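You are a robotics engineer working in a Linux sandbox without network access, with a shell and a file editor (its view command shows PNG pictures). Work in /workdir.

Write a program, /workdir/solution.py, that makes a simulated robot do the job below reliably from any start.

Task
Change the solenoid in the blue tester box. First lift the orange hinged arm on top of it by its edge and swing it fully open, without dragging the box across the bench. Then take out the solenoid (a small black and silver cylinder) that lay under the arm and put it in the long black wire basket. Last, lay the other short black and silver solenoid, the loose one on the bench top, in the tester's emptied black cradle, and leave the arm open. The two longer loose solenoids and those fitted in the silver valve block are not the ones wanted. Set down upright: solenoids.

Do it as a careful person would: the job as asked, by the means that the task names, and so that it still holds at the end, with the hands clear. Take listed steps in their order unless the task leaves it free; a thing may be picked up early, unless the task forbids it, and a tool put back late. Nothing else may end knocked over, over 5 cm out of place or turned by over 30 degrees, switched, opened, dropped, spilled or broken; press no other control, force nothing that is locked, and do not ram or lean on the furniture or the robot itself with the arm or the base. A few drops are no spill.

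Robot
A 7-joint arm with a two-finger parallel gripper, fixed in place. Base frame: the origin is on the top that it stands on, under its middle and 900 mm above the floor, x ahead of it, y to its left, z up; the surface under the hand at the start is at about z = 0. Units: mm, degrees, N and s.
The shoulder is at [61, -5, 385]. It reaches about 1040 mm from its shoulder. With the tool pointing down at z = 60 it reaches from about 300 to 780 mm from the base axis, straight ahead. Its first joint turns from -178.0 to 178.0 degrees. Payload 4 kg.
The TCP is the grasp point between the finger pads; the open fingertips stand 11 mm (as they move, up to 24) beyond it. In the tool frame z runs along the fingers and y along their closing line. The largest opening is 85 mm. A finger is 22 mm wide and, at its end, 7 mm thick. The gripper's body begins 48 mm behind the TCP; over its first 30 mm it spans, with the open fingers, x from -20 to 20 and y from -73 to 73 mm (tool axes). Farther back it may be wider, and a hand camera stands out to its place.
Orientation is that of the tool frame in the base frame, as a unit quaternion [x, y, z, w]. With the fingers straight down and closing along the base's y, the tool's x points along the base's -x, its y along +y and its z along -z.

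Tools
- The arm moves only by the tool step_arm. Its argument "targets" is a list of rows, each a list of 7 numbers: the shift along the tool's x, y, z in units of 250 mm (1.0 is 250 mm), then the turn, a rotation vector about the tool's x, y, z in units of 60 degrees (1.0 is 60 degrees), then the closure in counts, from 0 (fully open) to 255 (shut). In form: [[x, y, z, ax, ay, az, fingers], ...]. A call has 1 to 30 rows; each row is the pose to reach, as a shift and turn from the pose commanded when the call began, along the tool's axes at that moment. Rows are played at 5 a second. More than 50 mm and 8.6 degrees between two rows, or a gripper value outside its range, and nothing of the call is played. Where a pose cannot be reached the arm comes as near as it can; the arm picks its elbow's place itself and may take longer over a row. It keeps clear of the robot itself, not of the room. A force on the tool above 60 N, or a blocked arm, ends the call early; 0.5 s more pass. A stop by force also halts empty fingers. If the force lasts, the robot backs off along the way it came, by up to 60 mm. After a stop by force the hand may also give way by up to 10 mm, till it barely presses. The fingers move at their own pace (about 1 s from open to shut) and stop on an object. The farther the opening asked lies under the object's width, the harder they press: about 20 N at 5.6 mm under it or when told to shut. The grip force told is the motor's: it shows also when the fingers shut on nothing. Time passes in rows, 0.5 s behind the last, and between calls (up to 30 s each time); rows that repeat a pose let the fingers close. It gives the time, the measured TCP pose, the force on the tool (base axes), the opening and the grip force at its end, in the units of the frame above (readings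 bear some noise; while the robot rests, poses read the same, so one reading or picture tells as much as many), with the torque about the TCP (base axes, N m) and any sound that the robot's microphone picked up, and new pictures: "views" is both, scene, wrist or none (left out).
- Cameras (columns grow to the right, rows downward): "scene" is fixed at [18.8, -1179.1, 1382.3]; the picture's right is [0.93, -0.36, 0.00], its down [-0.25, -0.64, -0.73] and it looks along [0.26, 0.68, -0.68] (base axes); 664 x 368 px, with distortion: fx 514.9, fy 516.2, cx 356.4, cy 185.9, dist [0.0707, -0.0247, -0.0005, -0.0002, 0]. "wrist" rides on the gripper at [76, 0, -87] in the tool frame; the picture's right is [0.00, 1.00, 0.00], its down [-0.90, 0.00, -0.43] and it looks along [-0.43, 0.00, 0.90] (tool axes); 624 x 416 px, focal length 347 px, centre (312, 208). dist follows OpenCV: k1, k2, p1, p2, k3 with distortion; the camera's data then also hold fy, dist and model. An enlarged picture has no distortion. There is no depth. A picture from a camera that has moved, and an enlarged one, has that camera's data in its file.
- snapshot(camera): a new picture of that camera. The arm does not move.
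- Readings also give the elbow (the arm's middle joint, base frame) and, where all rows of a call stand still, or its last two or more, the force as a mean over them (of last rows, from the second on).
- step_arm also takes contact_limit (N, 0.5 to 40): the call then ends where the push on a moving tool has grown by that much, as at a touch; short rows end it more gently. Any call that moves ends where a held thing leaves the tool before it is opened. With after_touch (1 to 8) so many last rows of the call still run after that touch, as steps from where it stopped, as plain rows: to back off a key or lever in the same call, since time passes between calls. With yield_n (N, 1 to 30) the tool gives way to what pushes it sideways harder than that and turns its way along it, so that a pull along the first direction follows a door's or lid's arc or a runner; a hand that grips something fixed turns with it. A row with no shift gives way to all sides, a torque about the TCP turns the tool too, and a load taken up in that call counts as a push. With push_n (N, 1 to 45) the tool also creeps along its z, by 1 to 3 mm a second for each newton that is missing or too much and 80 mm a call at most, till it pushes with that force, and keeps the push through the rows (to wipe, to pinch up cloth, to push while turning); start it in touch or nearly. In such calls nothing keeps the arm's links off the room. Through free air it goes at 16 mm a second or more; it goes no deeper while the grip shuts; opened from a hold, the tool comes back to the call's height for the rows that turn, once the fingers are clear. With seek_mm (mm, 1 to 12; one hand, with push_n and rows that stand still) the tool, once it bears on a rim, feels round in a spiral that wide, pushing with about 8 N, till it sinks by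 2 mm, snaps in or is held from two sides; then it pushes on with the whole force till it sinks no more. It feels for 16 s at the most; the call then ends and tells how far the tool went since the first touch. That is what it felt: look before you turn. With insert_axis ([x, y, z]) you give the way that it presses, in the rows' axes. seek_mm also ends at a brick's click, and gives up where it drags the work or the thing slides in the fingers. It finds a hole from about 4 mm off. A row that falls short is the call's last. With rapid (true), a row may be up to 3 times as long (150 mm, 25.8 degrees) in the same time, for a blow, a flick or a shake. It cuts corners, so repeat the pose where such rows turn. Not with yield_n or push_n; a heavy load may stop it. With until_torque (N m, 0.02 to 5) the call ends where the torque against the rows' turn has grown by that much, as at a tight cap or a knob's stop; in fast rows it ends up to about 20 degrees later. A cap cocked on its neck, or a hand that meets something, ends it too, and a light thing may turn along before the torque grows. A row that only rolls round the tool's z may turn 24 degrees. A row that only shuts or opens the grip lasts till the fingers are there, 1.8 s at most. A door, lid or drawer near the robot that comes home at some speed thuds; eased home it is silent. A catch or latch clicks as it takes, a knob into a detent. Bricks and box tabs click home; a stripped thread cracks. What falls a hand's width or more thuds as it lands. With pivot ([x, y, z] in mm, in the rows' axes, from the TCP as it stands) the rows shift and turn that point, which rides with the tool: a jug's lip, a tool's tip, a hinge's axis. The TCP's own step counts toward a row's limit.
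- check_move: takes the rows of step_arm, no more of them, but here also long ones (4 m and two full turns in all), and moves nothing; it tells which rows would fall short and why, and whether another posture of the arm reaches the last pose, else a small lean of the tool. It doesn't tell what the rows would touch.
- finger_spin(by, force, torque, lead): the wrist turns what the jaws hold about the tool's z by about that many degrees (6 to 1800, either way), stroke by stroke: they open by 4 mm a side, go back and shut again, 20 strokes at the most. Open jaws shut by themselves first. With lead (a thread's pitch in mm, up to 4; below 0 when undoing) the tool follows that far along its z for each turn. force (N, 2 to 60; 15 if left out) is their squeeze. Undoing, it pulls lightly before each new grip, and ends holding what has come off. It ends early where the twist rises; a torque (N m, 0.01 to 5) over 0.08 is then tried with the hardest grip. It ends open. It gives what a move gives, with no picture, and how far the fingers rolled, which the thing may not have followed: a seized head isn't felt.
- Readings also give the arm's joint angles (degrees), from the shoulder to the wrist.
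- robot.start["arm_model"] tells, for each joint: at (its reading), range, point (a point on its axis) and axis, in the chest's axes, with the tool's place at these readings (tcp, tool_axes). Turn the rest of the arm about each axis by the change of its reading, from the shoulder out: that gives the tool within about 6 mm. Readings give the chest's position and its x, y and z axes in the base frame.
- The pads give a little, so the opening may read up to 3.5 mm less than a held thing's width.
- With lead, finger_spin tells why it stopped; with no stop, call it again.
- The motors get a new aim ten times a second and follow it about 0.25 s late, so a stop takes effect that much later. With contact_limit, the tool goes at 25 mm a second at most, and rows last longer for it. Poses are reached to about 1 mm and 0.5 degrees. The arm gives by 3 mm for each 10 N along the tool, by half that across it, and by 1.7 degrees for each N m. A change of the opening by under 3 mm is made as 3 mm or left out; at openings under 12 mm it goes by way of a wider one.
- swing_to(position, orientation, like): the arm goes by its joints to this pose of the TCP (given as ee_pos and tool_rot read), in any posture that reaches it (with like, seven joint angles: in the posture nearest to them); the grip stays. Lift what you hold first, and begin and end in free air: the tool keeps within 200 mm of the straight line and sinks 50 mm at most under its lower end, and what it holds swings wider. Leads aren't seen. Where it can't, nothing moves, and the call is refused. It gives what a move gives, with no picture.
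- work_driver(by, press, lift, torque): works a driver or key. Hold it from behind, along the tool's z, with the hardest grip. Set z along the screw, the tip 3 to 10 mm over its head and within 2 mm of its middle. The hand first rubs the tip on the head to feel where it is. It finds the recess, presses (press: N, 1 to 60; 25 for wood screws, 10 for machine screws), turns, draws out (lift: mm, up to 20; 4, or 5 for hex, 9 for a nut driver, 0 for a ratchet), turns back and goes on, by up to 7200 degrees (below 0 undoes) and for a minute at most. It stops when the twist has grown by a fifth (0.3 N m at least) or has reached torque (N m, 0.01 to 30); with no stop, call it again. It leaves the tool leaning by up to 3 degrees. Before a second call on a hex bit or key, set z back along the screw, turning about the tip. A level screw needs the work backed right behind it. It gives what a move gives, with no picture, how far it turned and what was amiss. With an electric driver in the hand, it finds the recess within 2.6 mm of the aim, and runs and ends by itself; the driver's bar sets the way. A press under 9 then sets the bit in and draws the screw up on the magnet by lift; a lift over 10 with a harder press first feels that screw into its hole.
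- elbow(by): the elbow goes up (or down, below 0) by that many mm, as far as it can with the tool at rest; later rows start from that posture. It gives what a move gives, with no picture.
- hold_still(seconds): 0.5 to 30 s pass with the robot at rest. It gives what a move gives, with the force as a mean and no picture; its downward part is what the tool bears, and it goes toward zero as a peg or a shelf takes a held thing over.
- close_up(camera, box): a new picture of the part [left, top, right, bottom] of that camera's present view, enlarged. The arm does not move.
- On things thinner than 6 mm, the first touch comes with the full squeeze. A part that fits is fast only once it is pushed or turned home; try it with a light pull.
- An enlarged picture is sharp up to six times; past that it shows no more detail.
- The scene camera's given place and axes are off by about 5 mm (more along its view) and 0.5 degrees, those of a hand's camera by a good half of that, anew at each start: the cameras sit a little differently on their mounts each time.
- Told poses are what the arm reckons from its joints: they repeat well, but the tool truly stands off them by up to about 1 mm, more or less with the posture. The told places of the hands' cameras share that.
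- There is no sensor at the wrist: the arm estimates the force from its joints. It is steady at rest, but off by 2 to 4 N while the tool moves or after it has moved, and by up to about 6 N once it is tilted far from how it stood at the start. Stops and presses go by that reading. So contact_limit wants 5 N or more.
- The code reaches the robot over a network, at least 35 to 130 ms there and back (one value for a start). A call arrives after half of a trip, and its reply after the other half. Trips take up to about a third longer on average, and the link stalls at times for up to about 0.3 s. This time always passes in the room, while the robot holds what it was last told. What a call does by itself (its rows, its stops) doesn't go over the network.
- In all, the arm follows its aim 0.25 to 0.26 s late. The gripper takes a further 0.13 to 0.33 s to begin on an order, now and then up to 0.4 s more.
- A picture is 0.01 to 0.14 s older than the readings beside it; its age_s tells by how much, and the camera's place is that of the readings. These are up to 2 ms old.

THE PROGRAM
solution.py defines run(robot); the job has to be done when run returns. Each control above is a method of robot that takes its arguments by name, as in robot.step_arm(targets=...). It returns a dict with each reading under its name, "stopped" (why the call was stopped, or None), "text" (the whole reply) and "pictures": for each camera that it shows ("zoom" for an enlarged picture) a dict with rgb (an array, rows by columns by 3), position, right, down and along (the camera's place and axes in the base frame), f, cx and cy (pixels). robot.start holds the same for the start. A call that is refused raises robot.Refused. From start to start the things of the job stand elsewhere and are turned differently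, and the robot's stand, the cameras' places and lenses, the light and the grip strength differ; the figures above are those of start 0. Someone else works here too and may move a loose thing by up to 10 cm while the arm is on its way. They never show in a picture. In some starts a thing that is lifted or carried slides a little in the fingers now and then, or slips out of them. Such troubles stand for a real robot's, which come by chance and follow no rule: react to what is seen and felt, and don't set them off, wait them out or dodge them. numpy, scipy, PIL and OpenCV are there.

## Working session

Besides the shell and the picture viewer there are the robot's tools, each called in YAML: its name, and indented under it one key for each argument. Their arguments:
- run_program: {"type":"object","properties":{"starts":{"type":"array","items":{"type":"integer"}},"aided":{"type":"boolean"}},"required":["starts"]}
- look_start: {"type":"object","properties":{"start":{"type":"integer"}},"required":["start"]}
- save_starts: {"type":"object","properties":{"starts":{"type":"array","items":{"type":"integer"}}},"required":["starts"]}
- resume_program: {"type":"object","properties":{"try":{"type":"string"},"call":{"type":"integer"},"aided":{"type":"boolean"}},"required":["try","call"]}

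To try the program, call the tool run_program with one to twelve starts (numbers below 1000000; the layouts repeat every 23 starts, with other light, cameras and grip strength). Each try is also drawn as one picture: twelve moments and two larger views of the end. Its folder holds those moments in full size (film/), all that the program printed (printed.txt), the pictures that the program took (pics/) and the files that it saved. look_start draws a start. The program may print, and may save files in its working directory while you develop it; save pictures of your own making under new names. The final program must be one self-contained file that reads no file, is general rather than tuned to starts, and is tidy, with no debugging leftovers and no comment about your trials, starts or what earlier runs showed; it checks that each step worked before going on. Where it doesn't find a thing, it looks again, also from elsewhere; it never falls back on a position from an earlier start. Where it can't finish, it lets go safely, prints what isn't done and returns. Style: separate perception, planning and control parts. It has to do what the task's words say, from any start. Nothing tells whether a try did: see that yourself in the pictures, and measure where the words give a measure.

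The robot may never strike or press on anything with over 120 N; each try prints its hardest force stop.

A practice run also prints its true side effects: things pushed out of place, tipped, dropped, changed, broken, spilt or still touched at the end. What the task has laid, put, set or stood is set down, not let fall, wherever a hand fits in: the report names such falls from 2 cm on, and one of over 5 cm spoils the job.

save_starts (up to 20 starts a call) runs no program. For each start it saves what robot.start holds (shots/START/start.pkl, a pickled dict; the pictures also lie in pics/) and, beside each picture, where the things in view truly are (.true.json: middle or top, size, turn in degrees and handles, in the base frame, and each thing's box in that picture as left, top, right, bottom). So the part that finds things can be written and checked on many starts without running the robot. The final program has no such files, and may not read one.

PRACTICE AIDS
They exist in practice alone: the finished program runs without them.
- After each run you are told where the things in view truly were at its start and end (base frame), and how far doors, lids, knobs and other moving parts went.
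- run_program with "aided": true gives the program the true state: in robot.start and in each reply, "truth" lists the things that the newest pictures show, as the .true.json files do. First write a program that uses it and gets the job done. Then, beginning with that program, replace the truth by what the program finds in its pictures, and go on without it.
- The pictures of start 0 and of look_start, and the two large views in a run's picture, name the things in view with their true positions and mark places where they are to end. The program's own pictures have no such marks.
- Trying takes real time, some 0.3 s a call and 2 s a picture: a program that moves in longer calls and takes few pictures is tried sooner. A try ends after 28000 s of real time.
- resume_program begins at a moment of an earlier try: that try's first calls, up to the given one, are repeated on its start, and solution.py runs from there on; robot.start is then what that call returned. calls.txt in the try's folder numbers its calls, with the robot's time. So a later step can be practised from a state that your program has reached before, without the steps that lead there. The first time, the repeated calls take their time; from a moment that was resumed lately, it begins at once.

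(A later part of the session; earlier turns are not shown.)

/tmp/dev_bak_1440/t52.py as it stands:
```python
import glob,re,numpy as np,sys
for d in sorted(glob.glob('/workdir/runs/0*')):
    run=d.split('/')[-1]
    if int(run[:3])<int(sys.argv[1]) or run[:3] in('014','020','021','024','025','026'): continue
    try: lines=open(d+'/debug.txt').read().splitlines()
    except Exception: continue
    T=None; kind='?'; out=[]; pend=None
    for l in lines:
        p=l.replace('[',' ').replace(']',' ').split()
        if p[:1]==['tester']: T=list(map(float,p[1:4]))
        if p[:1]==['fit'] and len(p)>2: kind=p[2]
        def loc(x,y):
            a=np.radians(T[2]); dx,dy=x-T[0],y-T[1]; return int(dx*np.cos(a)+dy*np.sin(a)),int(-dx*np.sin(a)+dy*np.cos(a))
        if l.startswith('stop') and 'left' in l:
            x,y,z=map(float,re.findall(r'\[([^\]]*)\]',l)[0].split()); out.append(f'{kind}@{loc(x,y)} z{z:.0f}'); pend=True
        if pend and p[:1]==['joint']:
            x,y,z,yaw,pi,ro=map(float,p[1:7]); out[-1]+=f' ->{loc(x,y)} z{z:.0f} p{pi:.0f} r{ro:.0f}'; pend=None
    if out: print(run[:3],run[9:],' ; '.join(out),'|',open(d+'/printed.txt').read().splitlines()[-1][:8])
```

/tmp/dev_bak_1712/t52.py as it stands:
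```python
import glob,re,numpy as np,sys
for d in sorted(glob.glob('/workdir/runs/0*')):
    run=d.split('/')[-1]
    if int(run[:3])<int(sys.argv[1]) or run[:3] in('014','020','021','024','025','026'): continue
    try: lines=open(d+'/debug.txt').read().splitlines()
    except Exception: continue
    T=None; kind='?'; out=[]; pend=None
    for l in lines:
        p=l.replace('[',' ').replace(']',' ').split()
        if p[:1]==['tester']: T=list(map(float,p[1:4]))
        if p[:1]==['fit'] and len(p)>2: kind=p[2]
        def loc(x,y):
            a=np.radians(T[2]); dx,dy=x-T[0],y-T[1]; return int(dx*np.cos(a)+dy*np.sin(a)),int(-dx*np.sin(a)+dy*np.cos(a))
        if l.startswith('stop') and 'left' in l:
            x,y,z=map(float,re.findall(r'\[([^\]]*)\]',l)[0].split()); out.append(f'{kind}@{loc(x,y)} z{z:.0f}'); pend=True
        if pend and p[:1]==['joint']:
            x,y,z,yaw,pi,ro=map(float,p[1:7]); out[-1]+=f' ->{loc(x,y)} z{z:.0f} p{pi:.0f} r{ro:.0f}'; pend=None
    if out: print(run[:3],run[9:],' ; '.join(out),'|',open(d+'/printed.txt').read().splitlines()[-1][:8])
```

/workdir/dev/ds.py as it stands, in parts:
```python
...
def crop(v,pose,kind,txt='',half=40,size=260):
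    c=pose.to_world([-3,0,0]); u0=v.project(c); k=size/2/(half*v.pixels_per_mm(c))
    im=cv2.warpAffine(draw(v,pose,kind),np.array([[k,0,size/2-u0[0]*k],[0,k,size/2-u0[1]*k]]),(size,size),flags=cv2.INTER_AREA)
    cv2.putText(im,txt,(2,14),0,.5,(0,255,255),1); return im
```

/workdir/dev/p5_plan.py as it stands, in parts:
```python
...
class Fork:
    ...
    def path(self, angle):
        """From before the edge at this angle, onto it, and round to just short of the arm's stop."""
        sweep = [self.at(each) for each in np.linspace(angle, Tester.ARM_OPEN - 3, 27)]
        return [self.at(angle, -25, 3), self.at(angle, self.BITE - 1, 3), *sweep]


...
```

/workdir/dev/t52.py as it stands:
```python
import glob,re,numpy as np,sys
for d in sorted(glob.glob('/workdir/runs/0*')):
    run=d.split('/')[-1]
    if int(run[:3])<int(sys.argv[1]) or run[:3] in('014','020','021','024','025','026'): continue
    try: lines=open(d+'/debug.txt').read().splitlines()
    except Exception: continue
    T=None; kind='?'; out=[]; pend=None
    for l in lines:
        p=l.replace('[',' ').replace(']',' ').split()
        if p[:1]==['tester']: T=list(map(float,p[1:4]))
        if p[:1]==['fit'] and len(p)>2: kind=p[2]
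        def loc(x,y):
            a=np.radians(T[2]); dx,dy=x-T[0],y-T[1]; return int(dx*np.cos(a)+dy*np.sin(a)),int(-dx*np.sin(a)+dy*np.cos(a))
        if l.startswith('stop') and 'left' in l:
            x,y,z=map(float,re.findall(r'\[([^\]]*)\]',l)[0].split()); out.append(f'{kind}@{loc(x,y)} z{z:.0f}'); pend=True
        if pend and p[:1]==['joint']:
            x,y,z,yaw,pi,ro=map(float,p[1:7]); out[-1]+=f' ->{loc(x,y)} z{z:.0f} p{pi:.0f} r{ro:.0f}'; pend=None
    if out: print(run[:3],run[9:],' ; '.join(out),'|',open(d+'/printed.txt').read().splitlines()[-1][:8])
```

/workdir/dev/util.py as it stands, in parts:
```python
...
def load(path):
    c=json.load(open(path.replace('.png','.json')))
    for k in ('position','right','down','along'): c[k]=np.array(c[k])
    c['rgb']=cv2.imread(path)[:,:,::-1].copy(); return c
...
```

View /workdir/runs/042_start176/film.png

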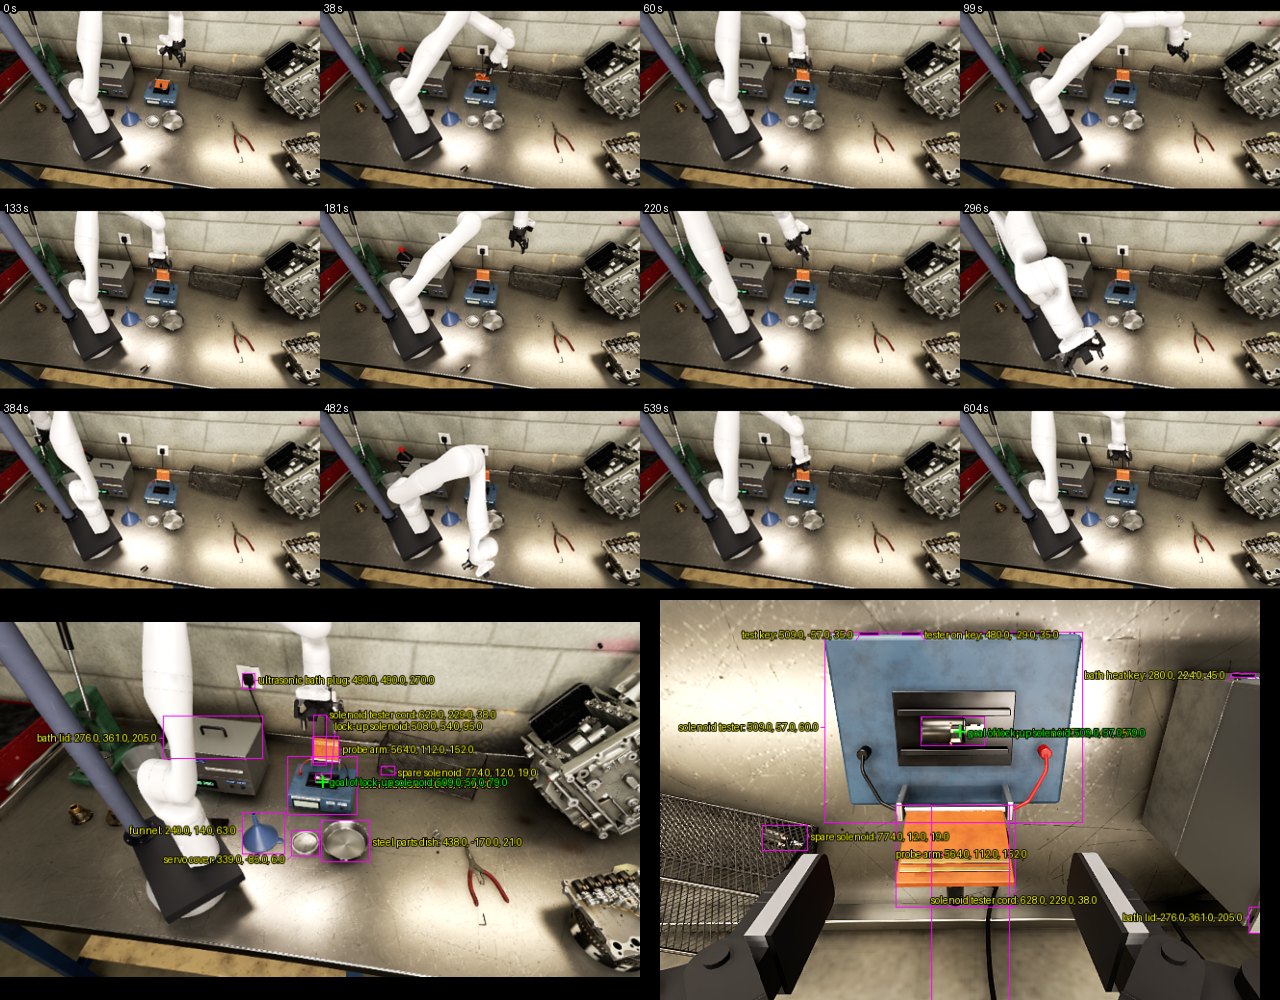

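```bash
cd /workdir; cat > dev/inb.py <<'E'
import sys,glob,json,os,numpy as np
from PIL import Image,ImageDraw
tiles=[]
for spec in sys.argv[1:]:
    r,xyz=spec.split(':'); P=np.array(list(map(float,xyz.split(','))))
    out=[]
    for z in sorted(glob.glob('/workdir/runs/%s/pics/*_zoom.json'%r)):
        j=json.load(open(z)); j=j.get('camera',j)
        d=P-np.array(j['position']); l=np.array([d@j['right'],d@j['down'],d@j['along']])
        u=j['f']*l[:2]/l[2]+[j['cx'],j['cy']]
        im=Image.open(z[:-5]+'.png').convert('RGB')
        if l[2]>0 and l[2]<700 and 30<u[0]<im.size[0]-30 and 30<u[1]<im.size[1]-30:
            h=j['f']/l[2]*55
            im=im.crop((int(u[0]-h),int(u[1]-h),int(u[0]+h),int(u[1]+h))).resize((300,300),Image.LANCZOS)
            ImageDraw.Draw(im).text((3,3),r[9:]+' '+os.path.basename(z)[:3],fill=(255,255,0)); out.append(im)
    if len(out)>5: out=[out[i] for i in np.linspace(0,len(out)-1,5).astype(int)]
    tiles.append(out)
M=Image.new('RGB',(1500,300*len(tiles)))
for k,row in enumerate(tiles):
    for i,t in enumerate(row): M.paste(t,(300*i,300*k))
M.save('/workdir/m.png')
E
python dev/inb.py 042_start176:774,12,19 042_start178:891,-1,15 042_start183:646,440,15 042_start184:756,-43,16; cd dev; python t52.py 19
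```

```text
022 116 old@(10, -3) z179 ->(21, -4) z98 p7 r-83 ; new@(130, -540) z74 ->(115, -536) z12 p-0 r0 ; new@(141, -218) z249 ->(283, -331) z12 p-0 r108 | Done: th
022 122 old@(308, 64) z142 ->(353, 77) z16 p-1 r1 ; old@(335, 72) z98 ->(49, -491) z11 p-1 r-0 | Not done
022 126 new@(238, -220) z251 ->(266, -267) z12 p1 r-0 ; new@(264, -267) z191 ->(295, -363) z12 p0 r-0 | Done: th
022 130 old@(10, -5) z174 ->(19, -1) z91 p-1 r-60 ; old@(3, -4) z178 ->(22, 0) z91 p-1 r-30 ; new@(7, -521) z62 ->(8, -518) z12 p-0 r0 | Done: th
023 133 old@(11, -7) z170 ->(17, 1) z91 p-0 r-60 ; old@(1, -6) z173 ->(-3, -2) z91 p-0 r-0 ; old@(318, 159) z152 ->(91, -443) z12 p-1 r-0 ; new@(90, -440) z227 ->(88, -446) z12 p0 r-0 | Not done
023 134 old@(10, -11) z166 ->(14, 0) z92 p-1 r-30 | Done: th
023 137 old@(10, -8) z178 ->(70, -3) z88 p11 r-89 ; new@(23, -299) z248 ->(23, -350) z12 p-1 r-112 ; new@(53, -232) z232 | Not done
023 138 new@(192, -339) z193 ->(178, -328) z12 p0 r-0 | Done: th
023 139 old@(33, 17) z250 ->(-36, 0) z91 p-0 r-59 ; old@(-32, -7) z155 ->(-38, -1) z91 p-0 r-59 ; new@(131, -539) z183 ->(192, -515) z12 p-0 r1 | Done: th
027 145 old@(293, 51) z206 ->(-45, -487) z12 p-1 r-0 ; new@(-42, -490) z62 ->(-47, -487) z12 p-1 r-0 ; new@(-43, -492) z75 ->(-36, -484) z12 p-0 r-0 | Not done
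027 146 new@(39, -312) z246 ->(18, -340) z11 p-1 r-110 | Done: th
027 149 old@(11, -7) z173 ->(21, 1) z91 p-1 r-60 | Done: th
028 10 old@(7, -8) z155 ->(0, 1) z91 p-1 r-30 ; old@(0, 0) z154 ->(-1, 0) z92 p-0 r0 ; old@(300, 128) z126 | Done: th
028 12 old@(283, 69) z178 ; old@(281, 74) z104 | Not done
030 155 old@(335, 221) z241 ->(508, -267) z6 p18 r72 | Not done
030 158 old@(8, 0) z156 ->(-28, -11) z100 p-22 r60 ; old@(282, 63) z117 ->(0, -3) z92 p-0 r6 ; new@(213, -236) z250 ->(239, -207) z12 p0 r-111 ; new@(235, -205) z249 ->(176, -85) z12 p-0 r108 ; new@(180, -82) z176 ->(253, -10) z12 p0 r30 | Done: th
030 160 old@(11, -7) z178 ->(19, -2) z91 p-2 r-59 ; old@(16, 0) z225 ->(-32, 0) z91 p-2 r-59 ; old@(291, 12) z203 ->(-6, -352) z10 p-1 r-0 ; new@(-12, -295) z248 ->(32, -285) z12 p-1 r90 ; new@(37, -189) z224 ->(-67, -101) z13 p-1 r110 ; new@(-63, -107) z78 ->(-26, -95) z30 p-89 r15 | Done: th
038 1058 new@(191, -330) z250 ->(194, -342) z13 p0 r-0 | Done: th
038 1084 old@(285, 157) z229 ->(57, -519) z12 p1 r-0 ; new@(86, -326) z250 ->(92, -352) z11 p-0 r1 ; new@(89, -355) z147 ->(86, -337) z12 p-3 r-112 | Not done
039 16 old@(11, 8) z172 ->(15, -2) z91 p-1 r45 | Not done
039 3 old@(196, 122) z239 ->(309, -11) z13 p0 r-79 ; old@(1, -8) z167 ->(5, 0) z91 p0 r-30 ; old@(1, -10) z175 ->(15, 1) z92 p-0 r-60 | Done: th
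040 22 old@(311, 10) z250 ; old@(300, 6) z97 | rss 285.
```

View /workdir/m.png

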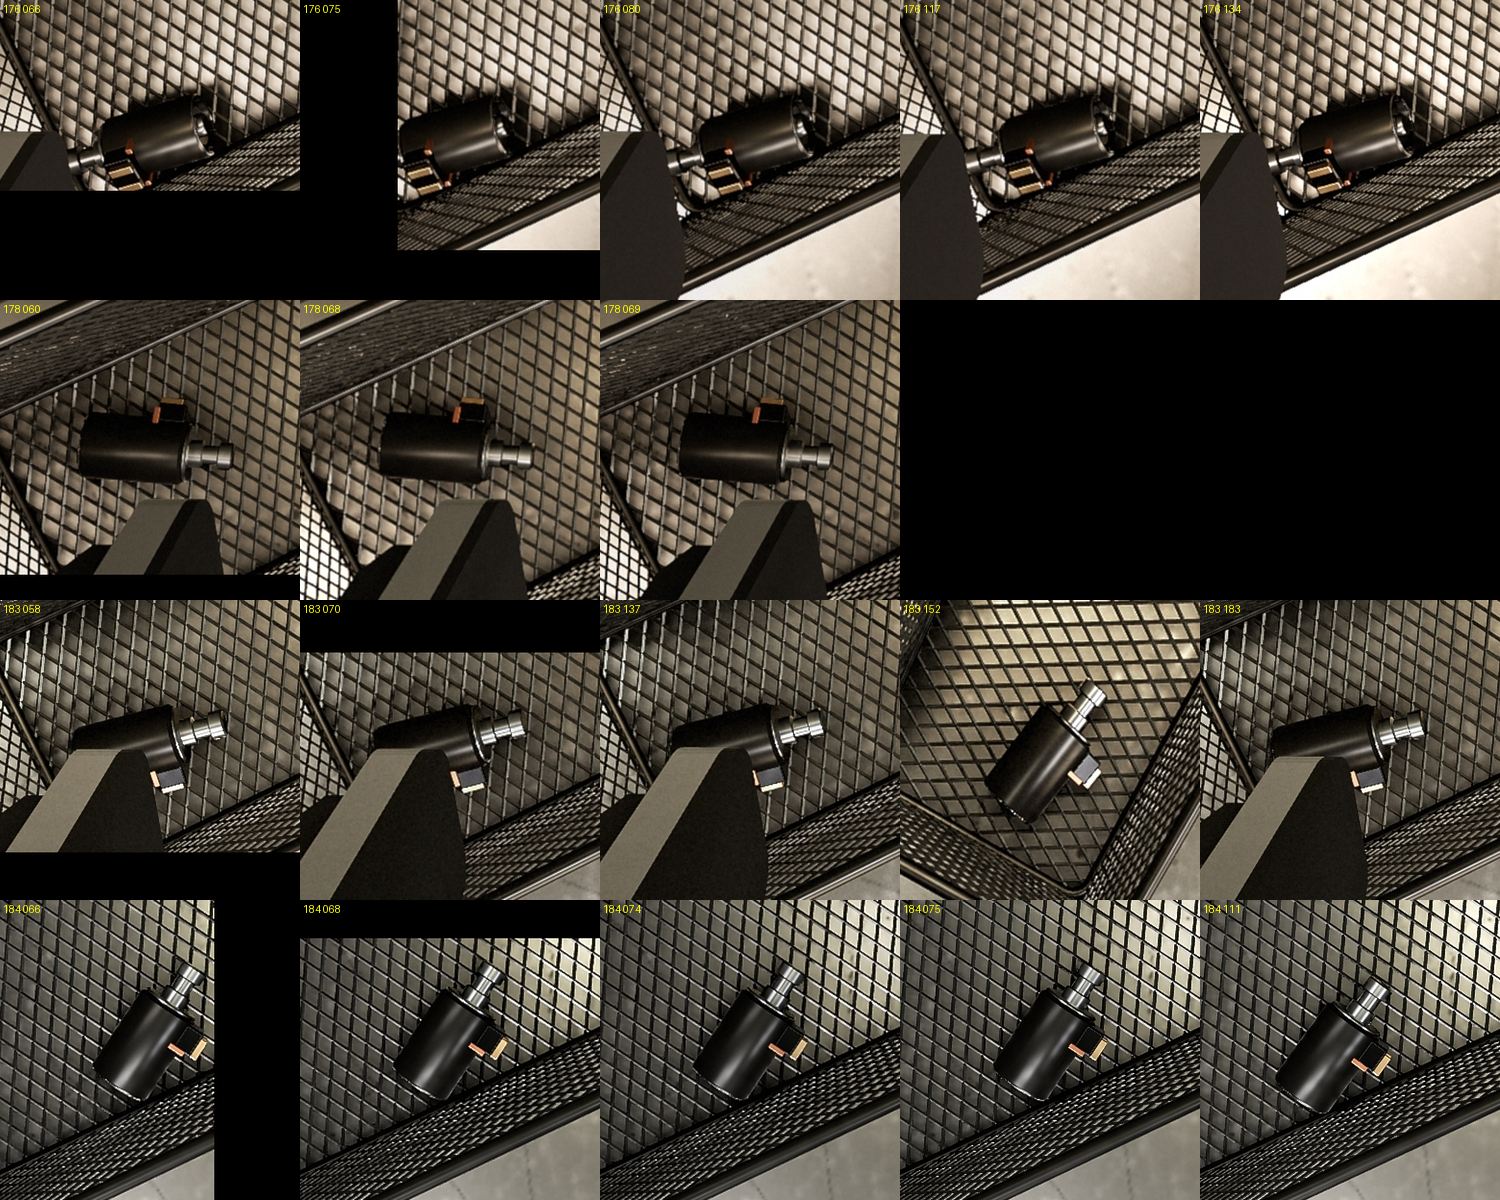

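```bash
cd /workdir/dev; cat t72.py t73.py t74.py | head -120; cat dbg.py; cat dropb.py; cat res.py
```

```text
from t70 import *
import lg
def one(s):
    W=place(s); out=[]; lg.DEBUG=lambda *a: out.append(a)
    pose=W.tester*Pose.flat(10,0,0,91)
    g=W.plan_grasp_for_basket(OLD,pose)
    return s,out[-1][1:],g is not None
if __name__=='__main__':
    with mp.Pool(2) as P:
        for s,o,g in P.map(one,range(23)): print(s,round(o[0]),o[1],round(o[2],1),round(o[3],1),g,'   was',LAY[s][3][:7])
from lg import *
import resource
L=Log('039_start22'); ims=[]
for n in (23,27):
    v=L.view(n); g=guess_baskets(v,L.tester.p); im=np.ascontiguousarray(v.rgb[:,:,::-1])
    for k,b in enumerate(g):
        print(n,b.p,b.yaw,L.tester.to_local(b.p))
        for w in basket_frame(2)[0]: cv2.polylines(im,[v.project(b.to_world(w)).astype(np.int32)],False,(0,255,0) if k==0 else (0,0,255),1)
    ims.append(im)
mont(ims,2,1)
print(resource.getrusage(0).ru_maxrss/1e3)
v=L.view(38); W=Workplace(Kinematics(L.calls[0]['o'])); W.tester=L.tester
s=search_solenoid(v,OLD,W.resting(disc(L.tester.p,50,3))); print(resource.getrusage(0).ru_maxrss/1e3)
m=s.matchers[0]; print(sum(e.nbytes for e in m.edges)/1e6,{k:(a.nbytes/1e6,a.dtype) for k,(a,b) in m.maps.items()},m.edges[0].dtype)
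from t70 import *
for s in range(23):
    W=place(s); l=W.tester.inverse()*W.basket
    c=W.tester.to_local(W.basket.to_world(rectangle_outline(Basket.HALF_LENGTH,Basket.HALF_WIDTH,0,20)))
    d=pickle.load(open(f'/workdir/shots/{s}/start.pkl','rb')); tool=Pose(np.array(d['ee_pos']),Rotation.from_quat(d['tool_rot']).as_matrix()); mount=tool.inverse()*View(d['pictures']['wrist']).camera
    v=W.view_of_basket(W.basket,mount)
    print(s,l.p[:2],round(l.yaw),'max y',round(c[:,1].max()),'min x',round(c[:,0].min()),'from base',round(np.hypot(*W.basket.p[:2])),'hand y max',round(W.tester.to_local(v.to_world(hand_points(85)))[:,1].max()),v.p[2].round())


import pickle as _pk, time as _tm
_L=[]; _T={}
def _f(a):
    if isinstance(a,(float,np.floating)): return f'{a:.2f}' if abs(a)<10 else f'{a:.1f}'
    if isinstance(a,(np.ndarray,list)): return '['+' '.join(f'{x:.1f}' for x in np.ravel(a))+']'
    return str(a)
def DEBUG(*a):
    s=' '.join(_f(x) for x in a); _L.append(dict(msg=s)); open('debug.txt','a').write(s+'\n')
class _Spy:
    def __init__(s,r): s._r=r; s.start=r.start; s.Refused=r.Refused; s.n=0; s.keep('start',{},r.start)
    def keep(s,name,kw,o):
        _L.append(dict(name=name,n=s.n,kw=kw,o={k:v for k,v in o.items() if k!='pictures'},pics={k:{kk:(cv2.imencode('.png',vv)[1] if kk=='rgb' else vv) for kk,vv in p.items()} for k,p in (o.get('pictures') or {}).items()}))
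        for t in o.get('truth') or []:
            if t['name'] in('spare solenoid','lock-up solenoid'):
                c=np.array(t['centre']); old=_T.get(t['name'])
                if old is None or np.linalg.norm(old[0]-c)>1.5 or abs(old[1]-t['tilt'])>2: DEBUG('   truth',t['name'][:5],c,t['yaw'],'tilt',t['tilt'],t['foot_top_z']); _T[t['name']]=(c,t['tilt'])
    def __getattr__(s,name):
        def f(**kw):
            if s.n>900: raise SystemExit('call budget')
            o=getattr(s._r,name)(**kw); s.n+=1
            if name in('snapshot','close_up'): DEBUG(f'  #{s.n} t={o.get("time_s")}',name,kw['camera'])
            s.keep(name,kw,o); return o
        return f
_run=run
def run(robot):
    try: _run(_Spy(robot))
    finally: _pk.dump(_L,open('log.pkl','wb'))

_g0=Workplace.plan_grasp_for_basket; _first=[1]; _drop=[1]
def _g(self,kind,pose):
    grasp=_g0(self,kind,pose)
    if _first:
        _first.pop(); side=1 if (pose.R[:,0]@self.tester.R[:,0])<0 else -1; lean=grasp.set_down.lean
        held=grasp.grip.held(side,lean-30 if lean>3 else lean+30); return replace(grasp,tool=pose*held.inverse(),held=held)
    return grasp
Workplace.plan_grasp_for_basket=_g
_go0=Job.go_over_basket
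def _go(self,kind):
    if _drop:
        _drop.pop(); rng=np.random.default_rng(int(abs(self.arm.first_tool.p[0]*10+self.arm.first_tool.p[2]*1000)))
        self.arm.travel(self.grasp.set_down.path[0])
        t=self.arm.tool; goal=Pose(t.p+self.place.basket.R@[rng.uniform(-8,3),rng.uniform(-12,3),0],turn(UP,rng.uniform(-20,20))@t.R)
        with contextlib.suppress(Setback): self.arm.move([goal])
        self.arm.set_opening(self.grasp.grip.opening); DEBUG('TESTDROP')
        raise Dropped('test drop')
    return _go0(self,kind)
Job.go_over_basket=_go
def _run(robot):
    job=Job(robot); job.steps=job.steps[:2]; job.run()

def _run(robot, RUN='023_start137', N=183, FIRST=2, HINT=dict(new=[425,217,220.])):
    L=_pk.load(open(f'/workdir/runs/{RUN}/log.pkl','rb')); first=[l for l in L if l.get('name')=='start'][0]
    start=dict(first['o']); start['pictures']={k:{**p,'rgb':cv2.imdecode(p['rgb'],1)} for k,p in first['pics'].items()}
    now=robot.start; robot.start=start; job=Job(robot); job.arm.reading=now
    for l in L:
        if l.get('n',0)>N: break
        p=l.get('msg','').replace('[',' ').replace(']',' ').split()
        if p[:1]==['tester']: job.place.tester=Pose.flat(*map(float,p[1:4])); job.arm.camera_error=np.array(list(map(float,p[4:10])))
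        if p[:2]==['basket','fit']: job.place.basket=job.place.near_end_first(Pose.flat(float(p[2]),float(p[3]),float(p[5])))
    job.basket_in_doubt=False; job.steps=job.steps[FIRST:]
    for k,v in HINT.items(): job.last_seen[NEW if k=='new' else OLD]=np.array(v)
    job.run()
```

```bash
cd /workdir/dev; cat util.py; grep -l grasps_in_basket t*.py; grep -l "plan_grasp_for_cradle" t*.py; cat extreme.py; cat roll30.py; cat lg.py; cat calls.py
```

```text
import json, cv2, numpy as np
def load(path):
    c=json.load(open(path.replace('.png','.json')))
    for k in ('position','right','down','along'): c[k]=np.array(c[k])
    c['rgb']=cv2.imread(path)[:,:,::-1].copy(); return c
def proj(c,P):
    d=np.atleast_2d(P)-c['position']; z=d@c['along']
    return np.stack([c['cx']+c['f']*(d@c['right'])/z,c['cy']+c['f']*(d@c['down'])/z],-1)
def ray(c,u,v): return c['along']+c['right']*(u-c['cx'])/c['f']+c['down']*(v-c['cy'])/c['f']
def onz(c,u,v,z):
    r=ray(c,u,v); return c['position']+r*(z-c['position'][2])/r[2]
def hd(a): a=np.radians(a); return np.array([np.cos(a),np.sin(a),0.])
t65.py
t68.py
t14.py
t37.py
t38.py
t43.py
t53.py
t54.py
t68.py
t77.py

_g0=Workplace.plan_grasp_for_basket; _first=[1]
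def _g(self,kind,pose):
    grasp=_g0(self,kind,pose)
    if _first:
        _first.pop(); side=1 if (pose.R[:,0]@self.tester.R[:,0])<0 else -1; lean=grasp.set_down.lean
        held=grasp.grip.held(side,lean-30 if lean>3 else lean+30); return replace(grasp,tool=pose*held.inverse(),held=held)
    return grasp
Workplace.plan_grasp_for_basket=_g
_gb0=Workplace.grasps_in_basket; _m0=Grip.misfit; _R={}
def _gb(self,kind,pose):
    r=_R['r']; t,o,width=r.choice([-1,1])*20,r.choice([-1,1])*8,r.choice([10,10,35])
    def m(self,row): return 3*np.abs(row[0]-t)+1.5*np.abs(row[1]-5)+8*np.abs(row[3]-o)
    Grip.misfit=m
    try: out=[(c+(0 if abs(g.grip.width-width)<2 else 2000),g) for c,g in _gb0(self,kind,pose)]
    finally: Grip.misfit=_m0
    if out:
        c,g=min(out,key=lambda x:x[0]); l=pose.turned(X,-roll_of(pose)).inverse()*g.tool
        DEBUG('EXTREME',t,o,width,'got',g.grip.width,c,'twist',wrap(azimuth(l.R[:,1]),180),'held',g.held.p,roll_of(Pose(0,np.diag([1,-1,-1])@g.held.R)))
        return [(c,g)]
    return []
Workplace.grasps_in_basket=_gb
def _run(robot):
    _R['r']=np.random.default_rng(int(abs(robot.start['ee_pos'][0]*10+robot.start['ee_pos'][2]*1000)))
    job=Job(robot); job.steps=job.steps[:2]; job.run()
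    import resource; print('rss',resource.getrusage(0).ru_maxrss/1e3)

_g0=Workplace.plan_grasp_for_basket; _first=[1]
def _g(self,kind,pose):
    grasp=_g0(self,kind,pose)
    if _first:
        _first.pop(); side=1 if (pose.R[:,0]@self.tester.R[:,0])<0 else -1; lean=grasp.set_down.lean
        held=grasp.grip.held(side,lean-30 if lean>3 else lean+30); return replace(grasp,tool=pose*held.inverse(),held=held)
    return grasp
Workplace.plan_grasp_for_basket=_g
_job0=_run
def _run(robot):
    job=Job(robot); job.steps=job.steps[:2]; job.run()
import pickle,sys,glob,warnings,time,json
warnings.simplefilter('ignore')
DEBUG=lambda *a: None
exec(''.join(open('/workdir/dev/'+f).read() for f in ('p0_head.py','p1_view.py','p2_tester.py','p3_basket.py','p4_sol.py','p5_plan.py')))
np.set_printoptions(suppress=True,linewidth=200,precision=1)
class Log:
    def __init__(s,run):
        s.name=run; s.L=pickle.load(open(f'/workdir/runs/{run}/log.pkl','rb')); s.err=np.zeros(6); s.calls={}; s.msgs={}; T={}; last=0
        for l in s.L:
            if 'msg' in l:
                m=l['msg']; s.msgs.setdefault(last,[]).append(m)
                if m.startswith('tester ['):
                    p=m.replace('[',' ').replace(']',' ').split(); s.tester=Pose.flat(*map(float,p[1:4])); s.err=np.array(list(map(float,p[4:10])))
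            else:
                T={**T,**{t['name']:t for t in l['o'].get('truth') or []}}; l['T']=T; s.calls[l['n']]=l; last=l['n']
    WB=True
    def balance(s,c):
        if not hasattr(s,'_b'): s._b={k:WhiteBalance(dict(rgb=cv2.imdecode(p['rgb'],1))) for k,p in s.calls[0]['pics'].items()}
        return s._b[c]
    def tool(s,n): o=s.calls[n]['o']; return Pose(np.array(o['ee_pos']),Rotation.from_quat(o['tool_rot']).as_matrix())
    def view(s,n):
        l=s.calls[n]; p=dict(list(l['pics'].values())[0]); p['rgb']=cv2.imdecode(p['rgb'],1)
        if s.WB: p=s.balance(l['kw'].get('camera'))(p)
        if l['kw'].get('camera')!='wrist': return View(p)
        k=max(k for k in s.calls if k<=n and 'ee_pos' in s.calls[k]['o'])
        return View(p,s.err,[s.tool(k).to_world(corners(b)) for b in Hand.fingers(s.calls[k]['o']['grip_width'])])
    def find(s,prefix): return [(n,m) for n,ms in s.msgs.items() for m in ms if m.startswith(prefix)]
def draw(v,pose,kind,txt='',im=None):
    im=np.ascontiguousarray(v.rgb[:,:,::-1]) if im is None else im
    if pose is not None:
      A=np.linspace(0,2*np.pi,25)
      for x,r in ((kind.back,12),(kind.FRONT,12),(kind.tip,5.2)):
        cv2.polylines(im,[(v.project(pose.to_world(np.c_[A*0+x,r*np.cos(A),r*np.sin(A)]))*16).astype(np.int32)],False,(0,255,0),1,16,4)
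      for s in (-1,1): cv2.polylines(im,[(v.project(pose.to_world([[-5,s*4.1-1.6,19.2],[2.7,s*4.1-1.6,19.2],[2.7,s*4.1+1.6,19.2],[-5,s*4.1+1.6,19.2]]))*16).astype(np.int32)],True,(255,0,0),1,16,4)
    cv2.putText(im,txt,(4,22),0,.7,(0,255,255),2); return im
def mont(ims,cols,sc):
    ims=[cv2.resize(i,None,fx=sc,fy=sc,interpolation=cv2.INTER_AREA) for i in ims]
    h=max(i.shape[0] for i in ims); w=max(i.shape[1] for i in ims)
    ims=[cv2.copyMakeBorder(i,0,h-i.shape[0],0,w-i.shape[1],0) for i in ims]
    while len(ims)%cols: ims.append(ims[0]*0)
    cv2.imwrite('/workdir/m.png',np.vstack([np.hstack(ims[i:i+cols]) for i in range(0,len(ims),cols)]))
if __name__=='__main__':
    ims=[]
    for a in sys.argv[3:]:
        run,ns=a.split(':'); L=Log(run)
        for n in ns.split(','): ims.append(draw(L.view(int(n)),None,None,f'{run[9:]} #{n}'))
    mont(ims,int(sys.argv[1]),float(sys.argv[2]))
from lg import *
L=Log(sys.argv[1]); a,b=map(int,sys.argv[2:4])
for n in range(a,b+1):
    c=L.calls.get(n)
    if c is None: break
    o=c['o']
    if 'ee_pos' in o: print(n,c['name'],len(c['kw'].get('targets',[])),np.array(o['ee_pos']),np.array(o['joint angles']).round(),o['grip_width'],np.array(o['force']),(o['stopped'] or '')[:200], o['text'][:0])
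    else: print(n,c['name'],c['kw'].get('camera'))
    for m in L.msgs.get(n,[]):
        if not m.startswith('  #'): print('      ',m[:110])
```

```bash
cd /workdir/dev; cat t70.py; cat t68.py; python t74.py 2>&1 | head -30; cat ../shots/0/pics/*scene.true.json | python -c "
import json,sys
d=json.load(sys.stdin)
for t in (d if isinstance(d,list) else d.get('things',d)):
    if 'basket' in t['name'] or 'solenoid' in t['name']: print(t)"
```

```text
from lg import *
import multiprocessing as mp
LAY=pickle.load(open('/tmp/layouts.pkl','rb'))
def place(s):
    o=LAY[s]; W=Workplace(Kinematics(o[0])); W.tester=Pose.flat(*o[1]); W.basket=W.near_end_first(Pose.flat(*o[2])); return W
def case(s,seed):
    W=place(s); sd=LAY[s][3]; r=np.random.default_rng(seed+100*s)
    x=np.clip(sd[1]-10+r.normal(0,18)+(r.random()<0.2)*r.uniform(20,90),-148,100); y=np.clip(sd[2]+r.normal(0,12),-32,32); yaw=sd[3]+r.normal(0,8)+180*(r.random()<0.2)
    roll=r.choice([30,30,30,30,30,60,87,105])*r.choice([-1,1])
    return W,W.basket*Pose.flat(x,y,yaw,16.7).turned(X,roll),(x,y,yaw,roll)
def slack(W,pose,grip,lowest,highest,margin=1.5):
    l=W.basket.inverse()*pose; res=[]
    for side in (1,-1):
        def ex(rows):
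            p, R = grip.tools(l, side, rows)
            return np.array([W.lowest_in_basket(grip, p, R, Hand.boxes(grip.opening), margin) - p[:, 2], W.overreach(p, R), (lowest - rows).max(1), (rows - highest).max(1)])
        if W.arm.joints(Pose(*(v[0] for v in grip.tools(pose,side,np.zeros((1,4))))).moved(-150*heading(W.arm.bearing(pose.p)))) is None and 0: continue
        for start in (-15,15):
            row,value=evolve(lambda r:-ex(r).max(0),(0,5,start,0),np.subtract(highest, lowest) / 4, 10, 96)
            res.append(value)
            if value>0: return value
    return max(res)
def one(a):
    W,pose,c=case(*a); roll=c[3]; k=OLD
    out=[slack(W,pose,Grip.by_ends(k,3),(-14,-8,-40,-6),(14,22,40,6)), slack(W,pose,Grip.by_shoulders(k),(-16,-1,-40,-6),(16,22,40,6)),
         slack(W,pose,Grip.by_block(k),(-12,-1,max(roll-42,-40),-5),(12,14,min(roll+42,40),5)) if abs(roll)<70 else -99,
         slack(W,pose,Grip.by_ends(k,3),(-16,-10,-40,-9),(16,24,40,9)), slack(W,pose,Grip.by_shoulders(k),(-22,-5,-40,-10),(22,24,40,10)),
         slack(W,pose,Grip.by_block(k),(-24,-6,max(roll-50,-40),-10),(24,16,min(roll+50,40),10)) if abs(roll)<70 else -99]
    return (a[0],*c,*out)
if __name__=='__main__':
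    with mp.Pool(2) as P: R=np.array(P.map(one,[(s,k) for s in range(23) for k in range(4)]))
    pickle.dump(R,open('/tmp/t70.pkl','wb'))
    ok=R[:,5:]>-0.5; np.set_printoptions(precision=2)
    for m in (np.abs(R[:,4])==30,np.abs(R[:,4])>30): print(m.sum(),ok[m].mean(0),ok[m,:3].any(1).mean(),ok[m,3:].any(1).mean())
    for r,o in zip(R,ok):
        if not o[3:].any(): print(np.round(r))
from lg import *
C=pickle.load(open('/tmp/inb.pkl','rb'))
want={('017_start10',201),('019_start107',51),('022_start122',203),('027_start145',57),('028_start12',65),('038_start1084',47),('025_start4',57),('028_start12',51),('030_start158',128)}
for run,n,p,b,t in C:
    if (run,n) not in want: continue
    L=Log(run); W=Workplace(Kinematics(L.calls[0]['o'])); W.tester=Pose(*t); W.basket=Pose(*b); pose=Pose(*p)
    l=W.basket.inverse()*pose; roll=roll_of(pose); print(run,n,l.p,round(l.yaw),round(roll))
    kind=OLD
    ways = [(0, Grip.by_ends(kind, 3), (-14, -8, -40, -6), (14, 22, 40, 6)),
                (40, Grip.by_shoulders(kind), (-16, -1, -40, -6), (16, 22, 40, 6)),
                (80, Grip.by_can(kind, 3, play=36), (-45, -40, -40, -6), (45, 40, 40, 8)),
                (100, Grip.by_block(kind), (-12, -1, max(roll - 42, -40), -5), (12, 14, min(roll + 42, 40), 5))]
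    for (extra, grip, lowest, highest) in ways:
      res=[]
      for side in (1,-1):
        def ex(rows):
            p, R = grip.tools(l, side, rows)
            return np.array([W.lowest_in_basket(grip, p, R, Hand.boxes(grip.opening), 1.5) - p[:, 2], W.overreach(p, R), (lowest - rows).max(1), (rows - highest).max(1)])
        for start in (-15,15):
            row,value=evolve(lambda r:-ex(r).max(0),(0,5,start,0),np.subtract(highest, lowest) / 4, 20, 200)
            res.append((value,side,row,ex(row[None])[:,0]))
      print('    ',round(grip.width),*max(res,key=lambda r:r[0]))
    print('  ->',len(list(W.grasps_in_basket(kind,pose))),W.plan_grasp_for_cradle(kind,pose,[]) is not None)
0 [411.9  99.2] 38 max y 249 min x 240 from base 802 hand y max 123 301.0
1 [346.9 158. ] -12 max y 242 min x 160 from base 870 hand y max 181 301.0
2 [385.9 195.8] 7 max y 267 min x 201 from base 925 hand y max 215 300.0
3 [389.3 184.1] 14 max y 274 min x 202 from base 950 hand y max 192 300.0
4 [352.6 120.8] 15 max y 213 min x 166 from base 921 hand y max 134 300.0
5 [414.  203.2] 2 max y 260 min x 232 from base 876 hand y max 227 301.0
6 [417.8 106.6] -30 max y 239 min x 237 from base 938 hand y max 162 299.0
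7 [380.8 105.4] 19 max y 211 min x 194 from base 896 hand y max 113 299.0
8 [434.3 215. ] -1 max y 266 min x 253 from base 974 hand y max 240 300.0
9 [400.4 119.6] 11 max y 203 min x 214 from base 918 hand y max 135 299.0
10 [392.2 142. ] -6 max y 208 min x 208 from base 856 hand y max 164 301.0
11 [344.2 181.2] -16 max y 278 min x 157 from base 884 hand y max 205 301.0
12 [388.8  68.8] -14 max y 161 min x 202 from base 850 hand y max 93 301.0
13 [399.8 125. ] 15 max y 218 min x 213 from base 932 hand y max 132 300.0
14 [373.9 143.8] -30 max y 277 min x 194 from base 880 hand y max 169 306.0
15 [370.5 147.9] -15 max y 242 min x 184 from base 883 hand y max 171 301.0
16 [435.  212.6] -1 max y 264 min x 254 from base 898 hand y max 237 301.0
17 [437.7 214.4] -1 max y 265 min x 257 from base 977 hand y max 239 300.0
18 [409.5 173.6] 11 max y 254 min x 223 from base 970 hand y max 185 300.0
19 [362.7 100.5] -38 max y 249 min x 190 from base 876 hand y max 124 305.0
20 [371.3  67.2] -13 max y 155 min x 185 from base 835 hand y max 90 305.0
21 [278.8 182.3] 2 max y 237 min x 97 from base 873 hand y max 206 301.0
22 [409.9  21.3] 8 max y 96 min x 224 from base 914 hand y max 39 299.0
{'name': 'spare solenoid', 'centre': [444.0, 192.0, 94.0], 'size': [51.0, 24.0, 31.0], 'yaw': -45.0, 'tilt': 0, 'foot_top_z': [79.0, 110.0], 'box': [319, 168, 334, 175]}
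{'name': 'mesh basket', 'top': [802.0, -19.0, 5.0], 'size': [340.0, 82.0], 'yaw': 173.0}
{'name': 'lock-up solenoid', 'centre': [335.0, -179.0, 16.0], 'size': [54.0, 24.0, 31.0], 'yaw': -96.0, 'tilt': 0, 'foot_top_z': [0.0, 31.0], 'box': [328, 259, 337, 275]}
{'name': 'solenoid tester', 'centre': [438.0, 198.0, 60.0], 'size': [220.0, 160.0, 119.0], 'yaw': -45.0, 'tilt': 0, 'foot_top_z': [0.0, 119.0], 'box': [290, 150, 360, 209]}
{'name': 'solenoid tester plug', 'centre': [617.0, 434.0, 200.0], 'size': [36.0, 40.0, 43.0], 'yaw': -45.0, 'tilt': 90, 'foot_top_z': [180.0, 220.0], 'box': [341, 98, 351, 113]}
```

```bash
cd /workdir; python - <<'E'
from PIL import Image
import glob
ims=[Image.open(p).convert('RGB') for p in ('runs/042_start178/pics/034_wrist.png','runs/042_start183/pics/034_wrist.png','runs/042_start176/film/11_604s.png') if glob.glob(p)]
print([i.size for i in ims])
a=sorted(glob.glob('runs/042_start178/pics/*_wrist.png')); print(a)
ims=[Image.open(p).convert('RGB') for p in (a[5],sorted(glob.glob('runs/042_start183/pics/*_wrist.png'))[5],a[6],a[4])]
M=Image.new('RGB',(1500,1000))
for i,t in enumerate(ims): M.paste(t.resize((750,500),Image.LANCZOS),(750*(i%2),500*(i//2)))
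M.save('m.png')
E
```

```text
[(640, 400)]
['runs/042_start178/pics/000_wrist.png', 'runs/042_start178/pics/004_wrist.png', 'runs/042_start178/pics/015_wrist.png', 'runs/042_start178/pics/020_wrist.png', 'runs/042_start178/pics/030_wrist.png', 'runs/042_start178/pics/035_wrist.png', 'runs/042_start178/pics/066_wrist.png', 'runs/042_start178/pics/116_wrist.png', 'runs/042_start178/pics/129_wrist.png']
```

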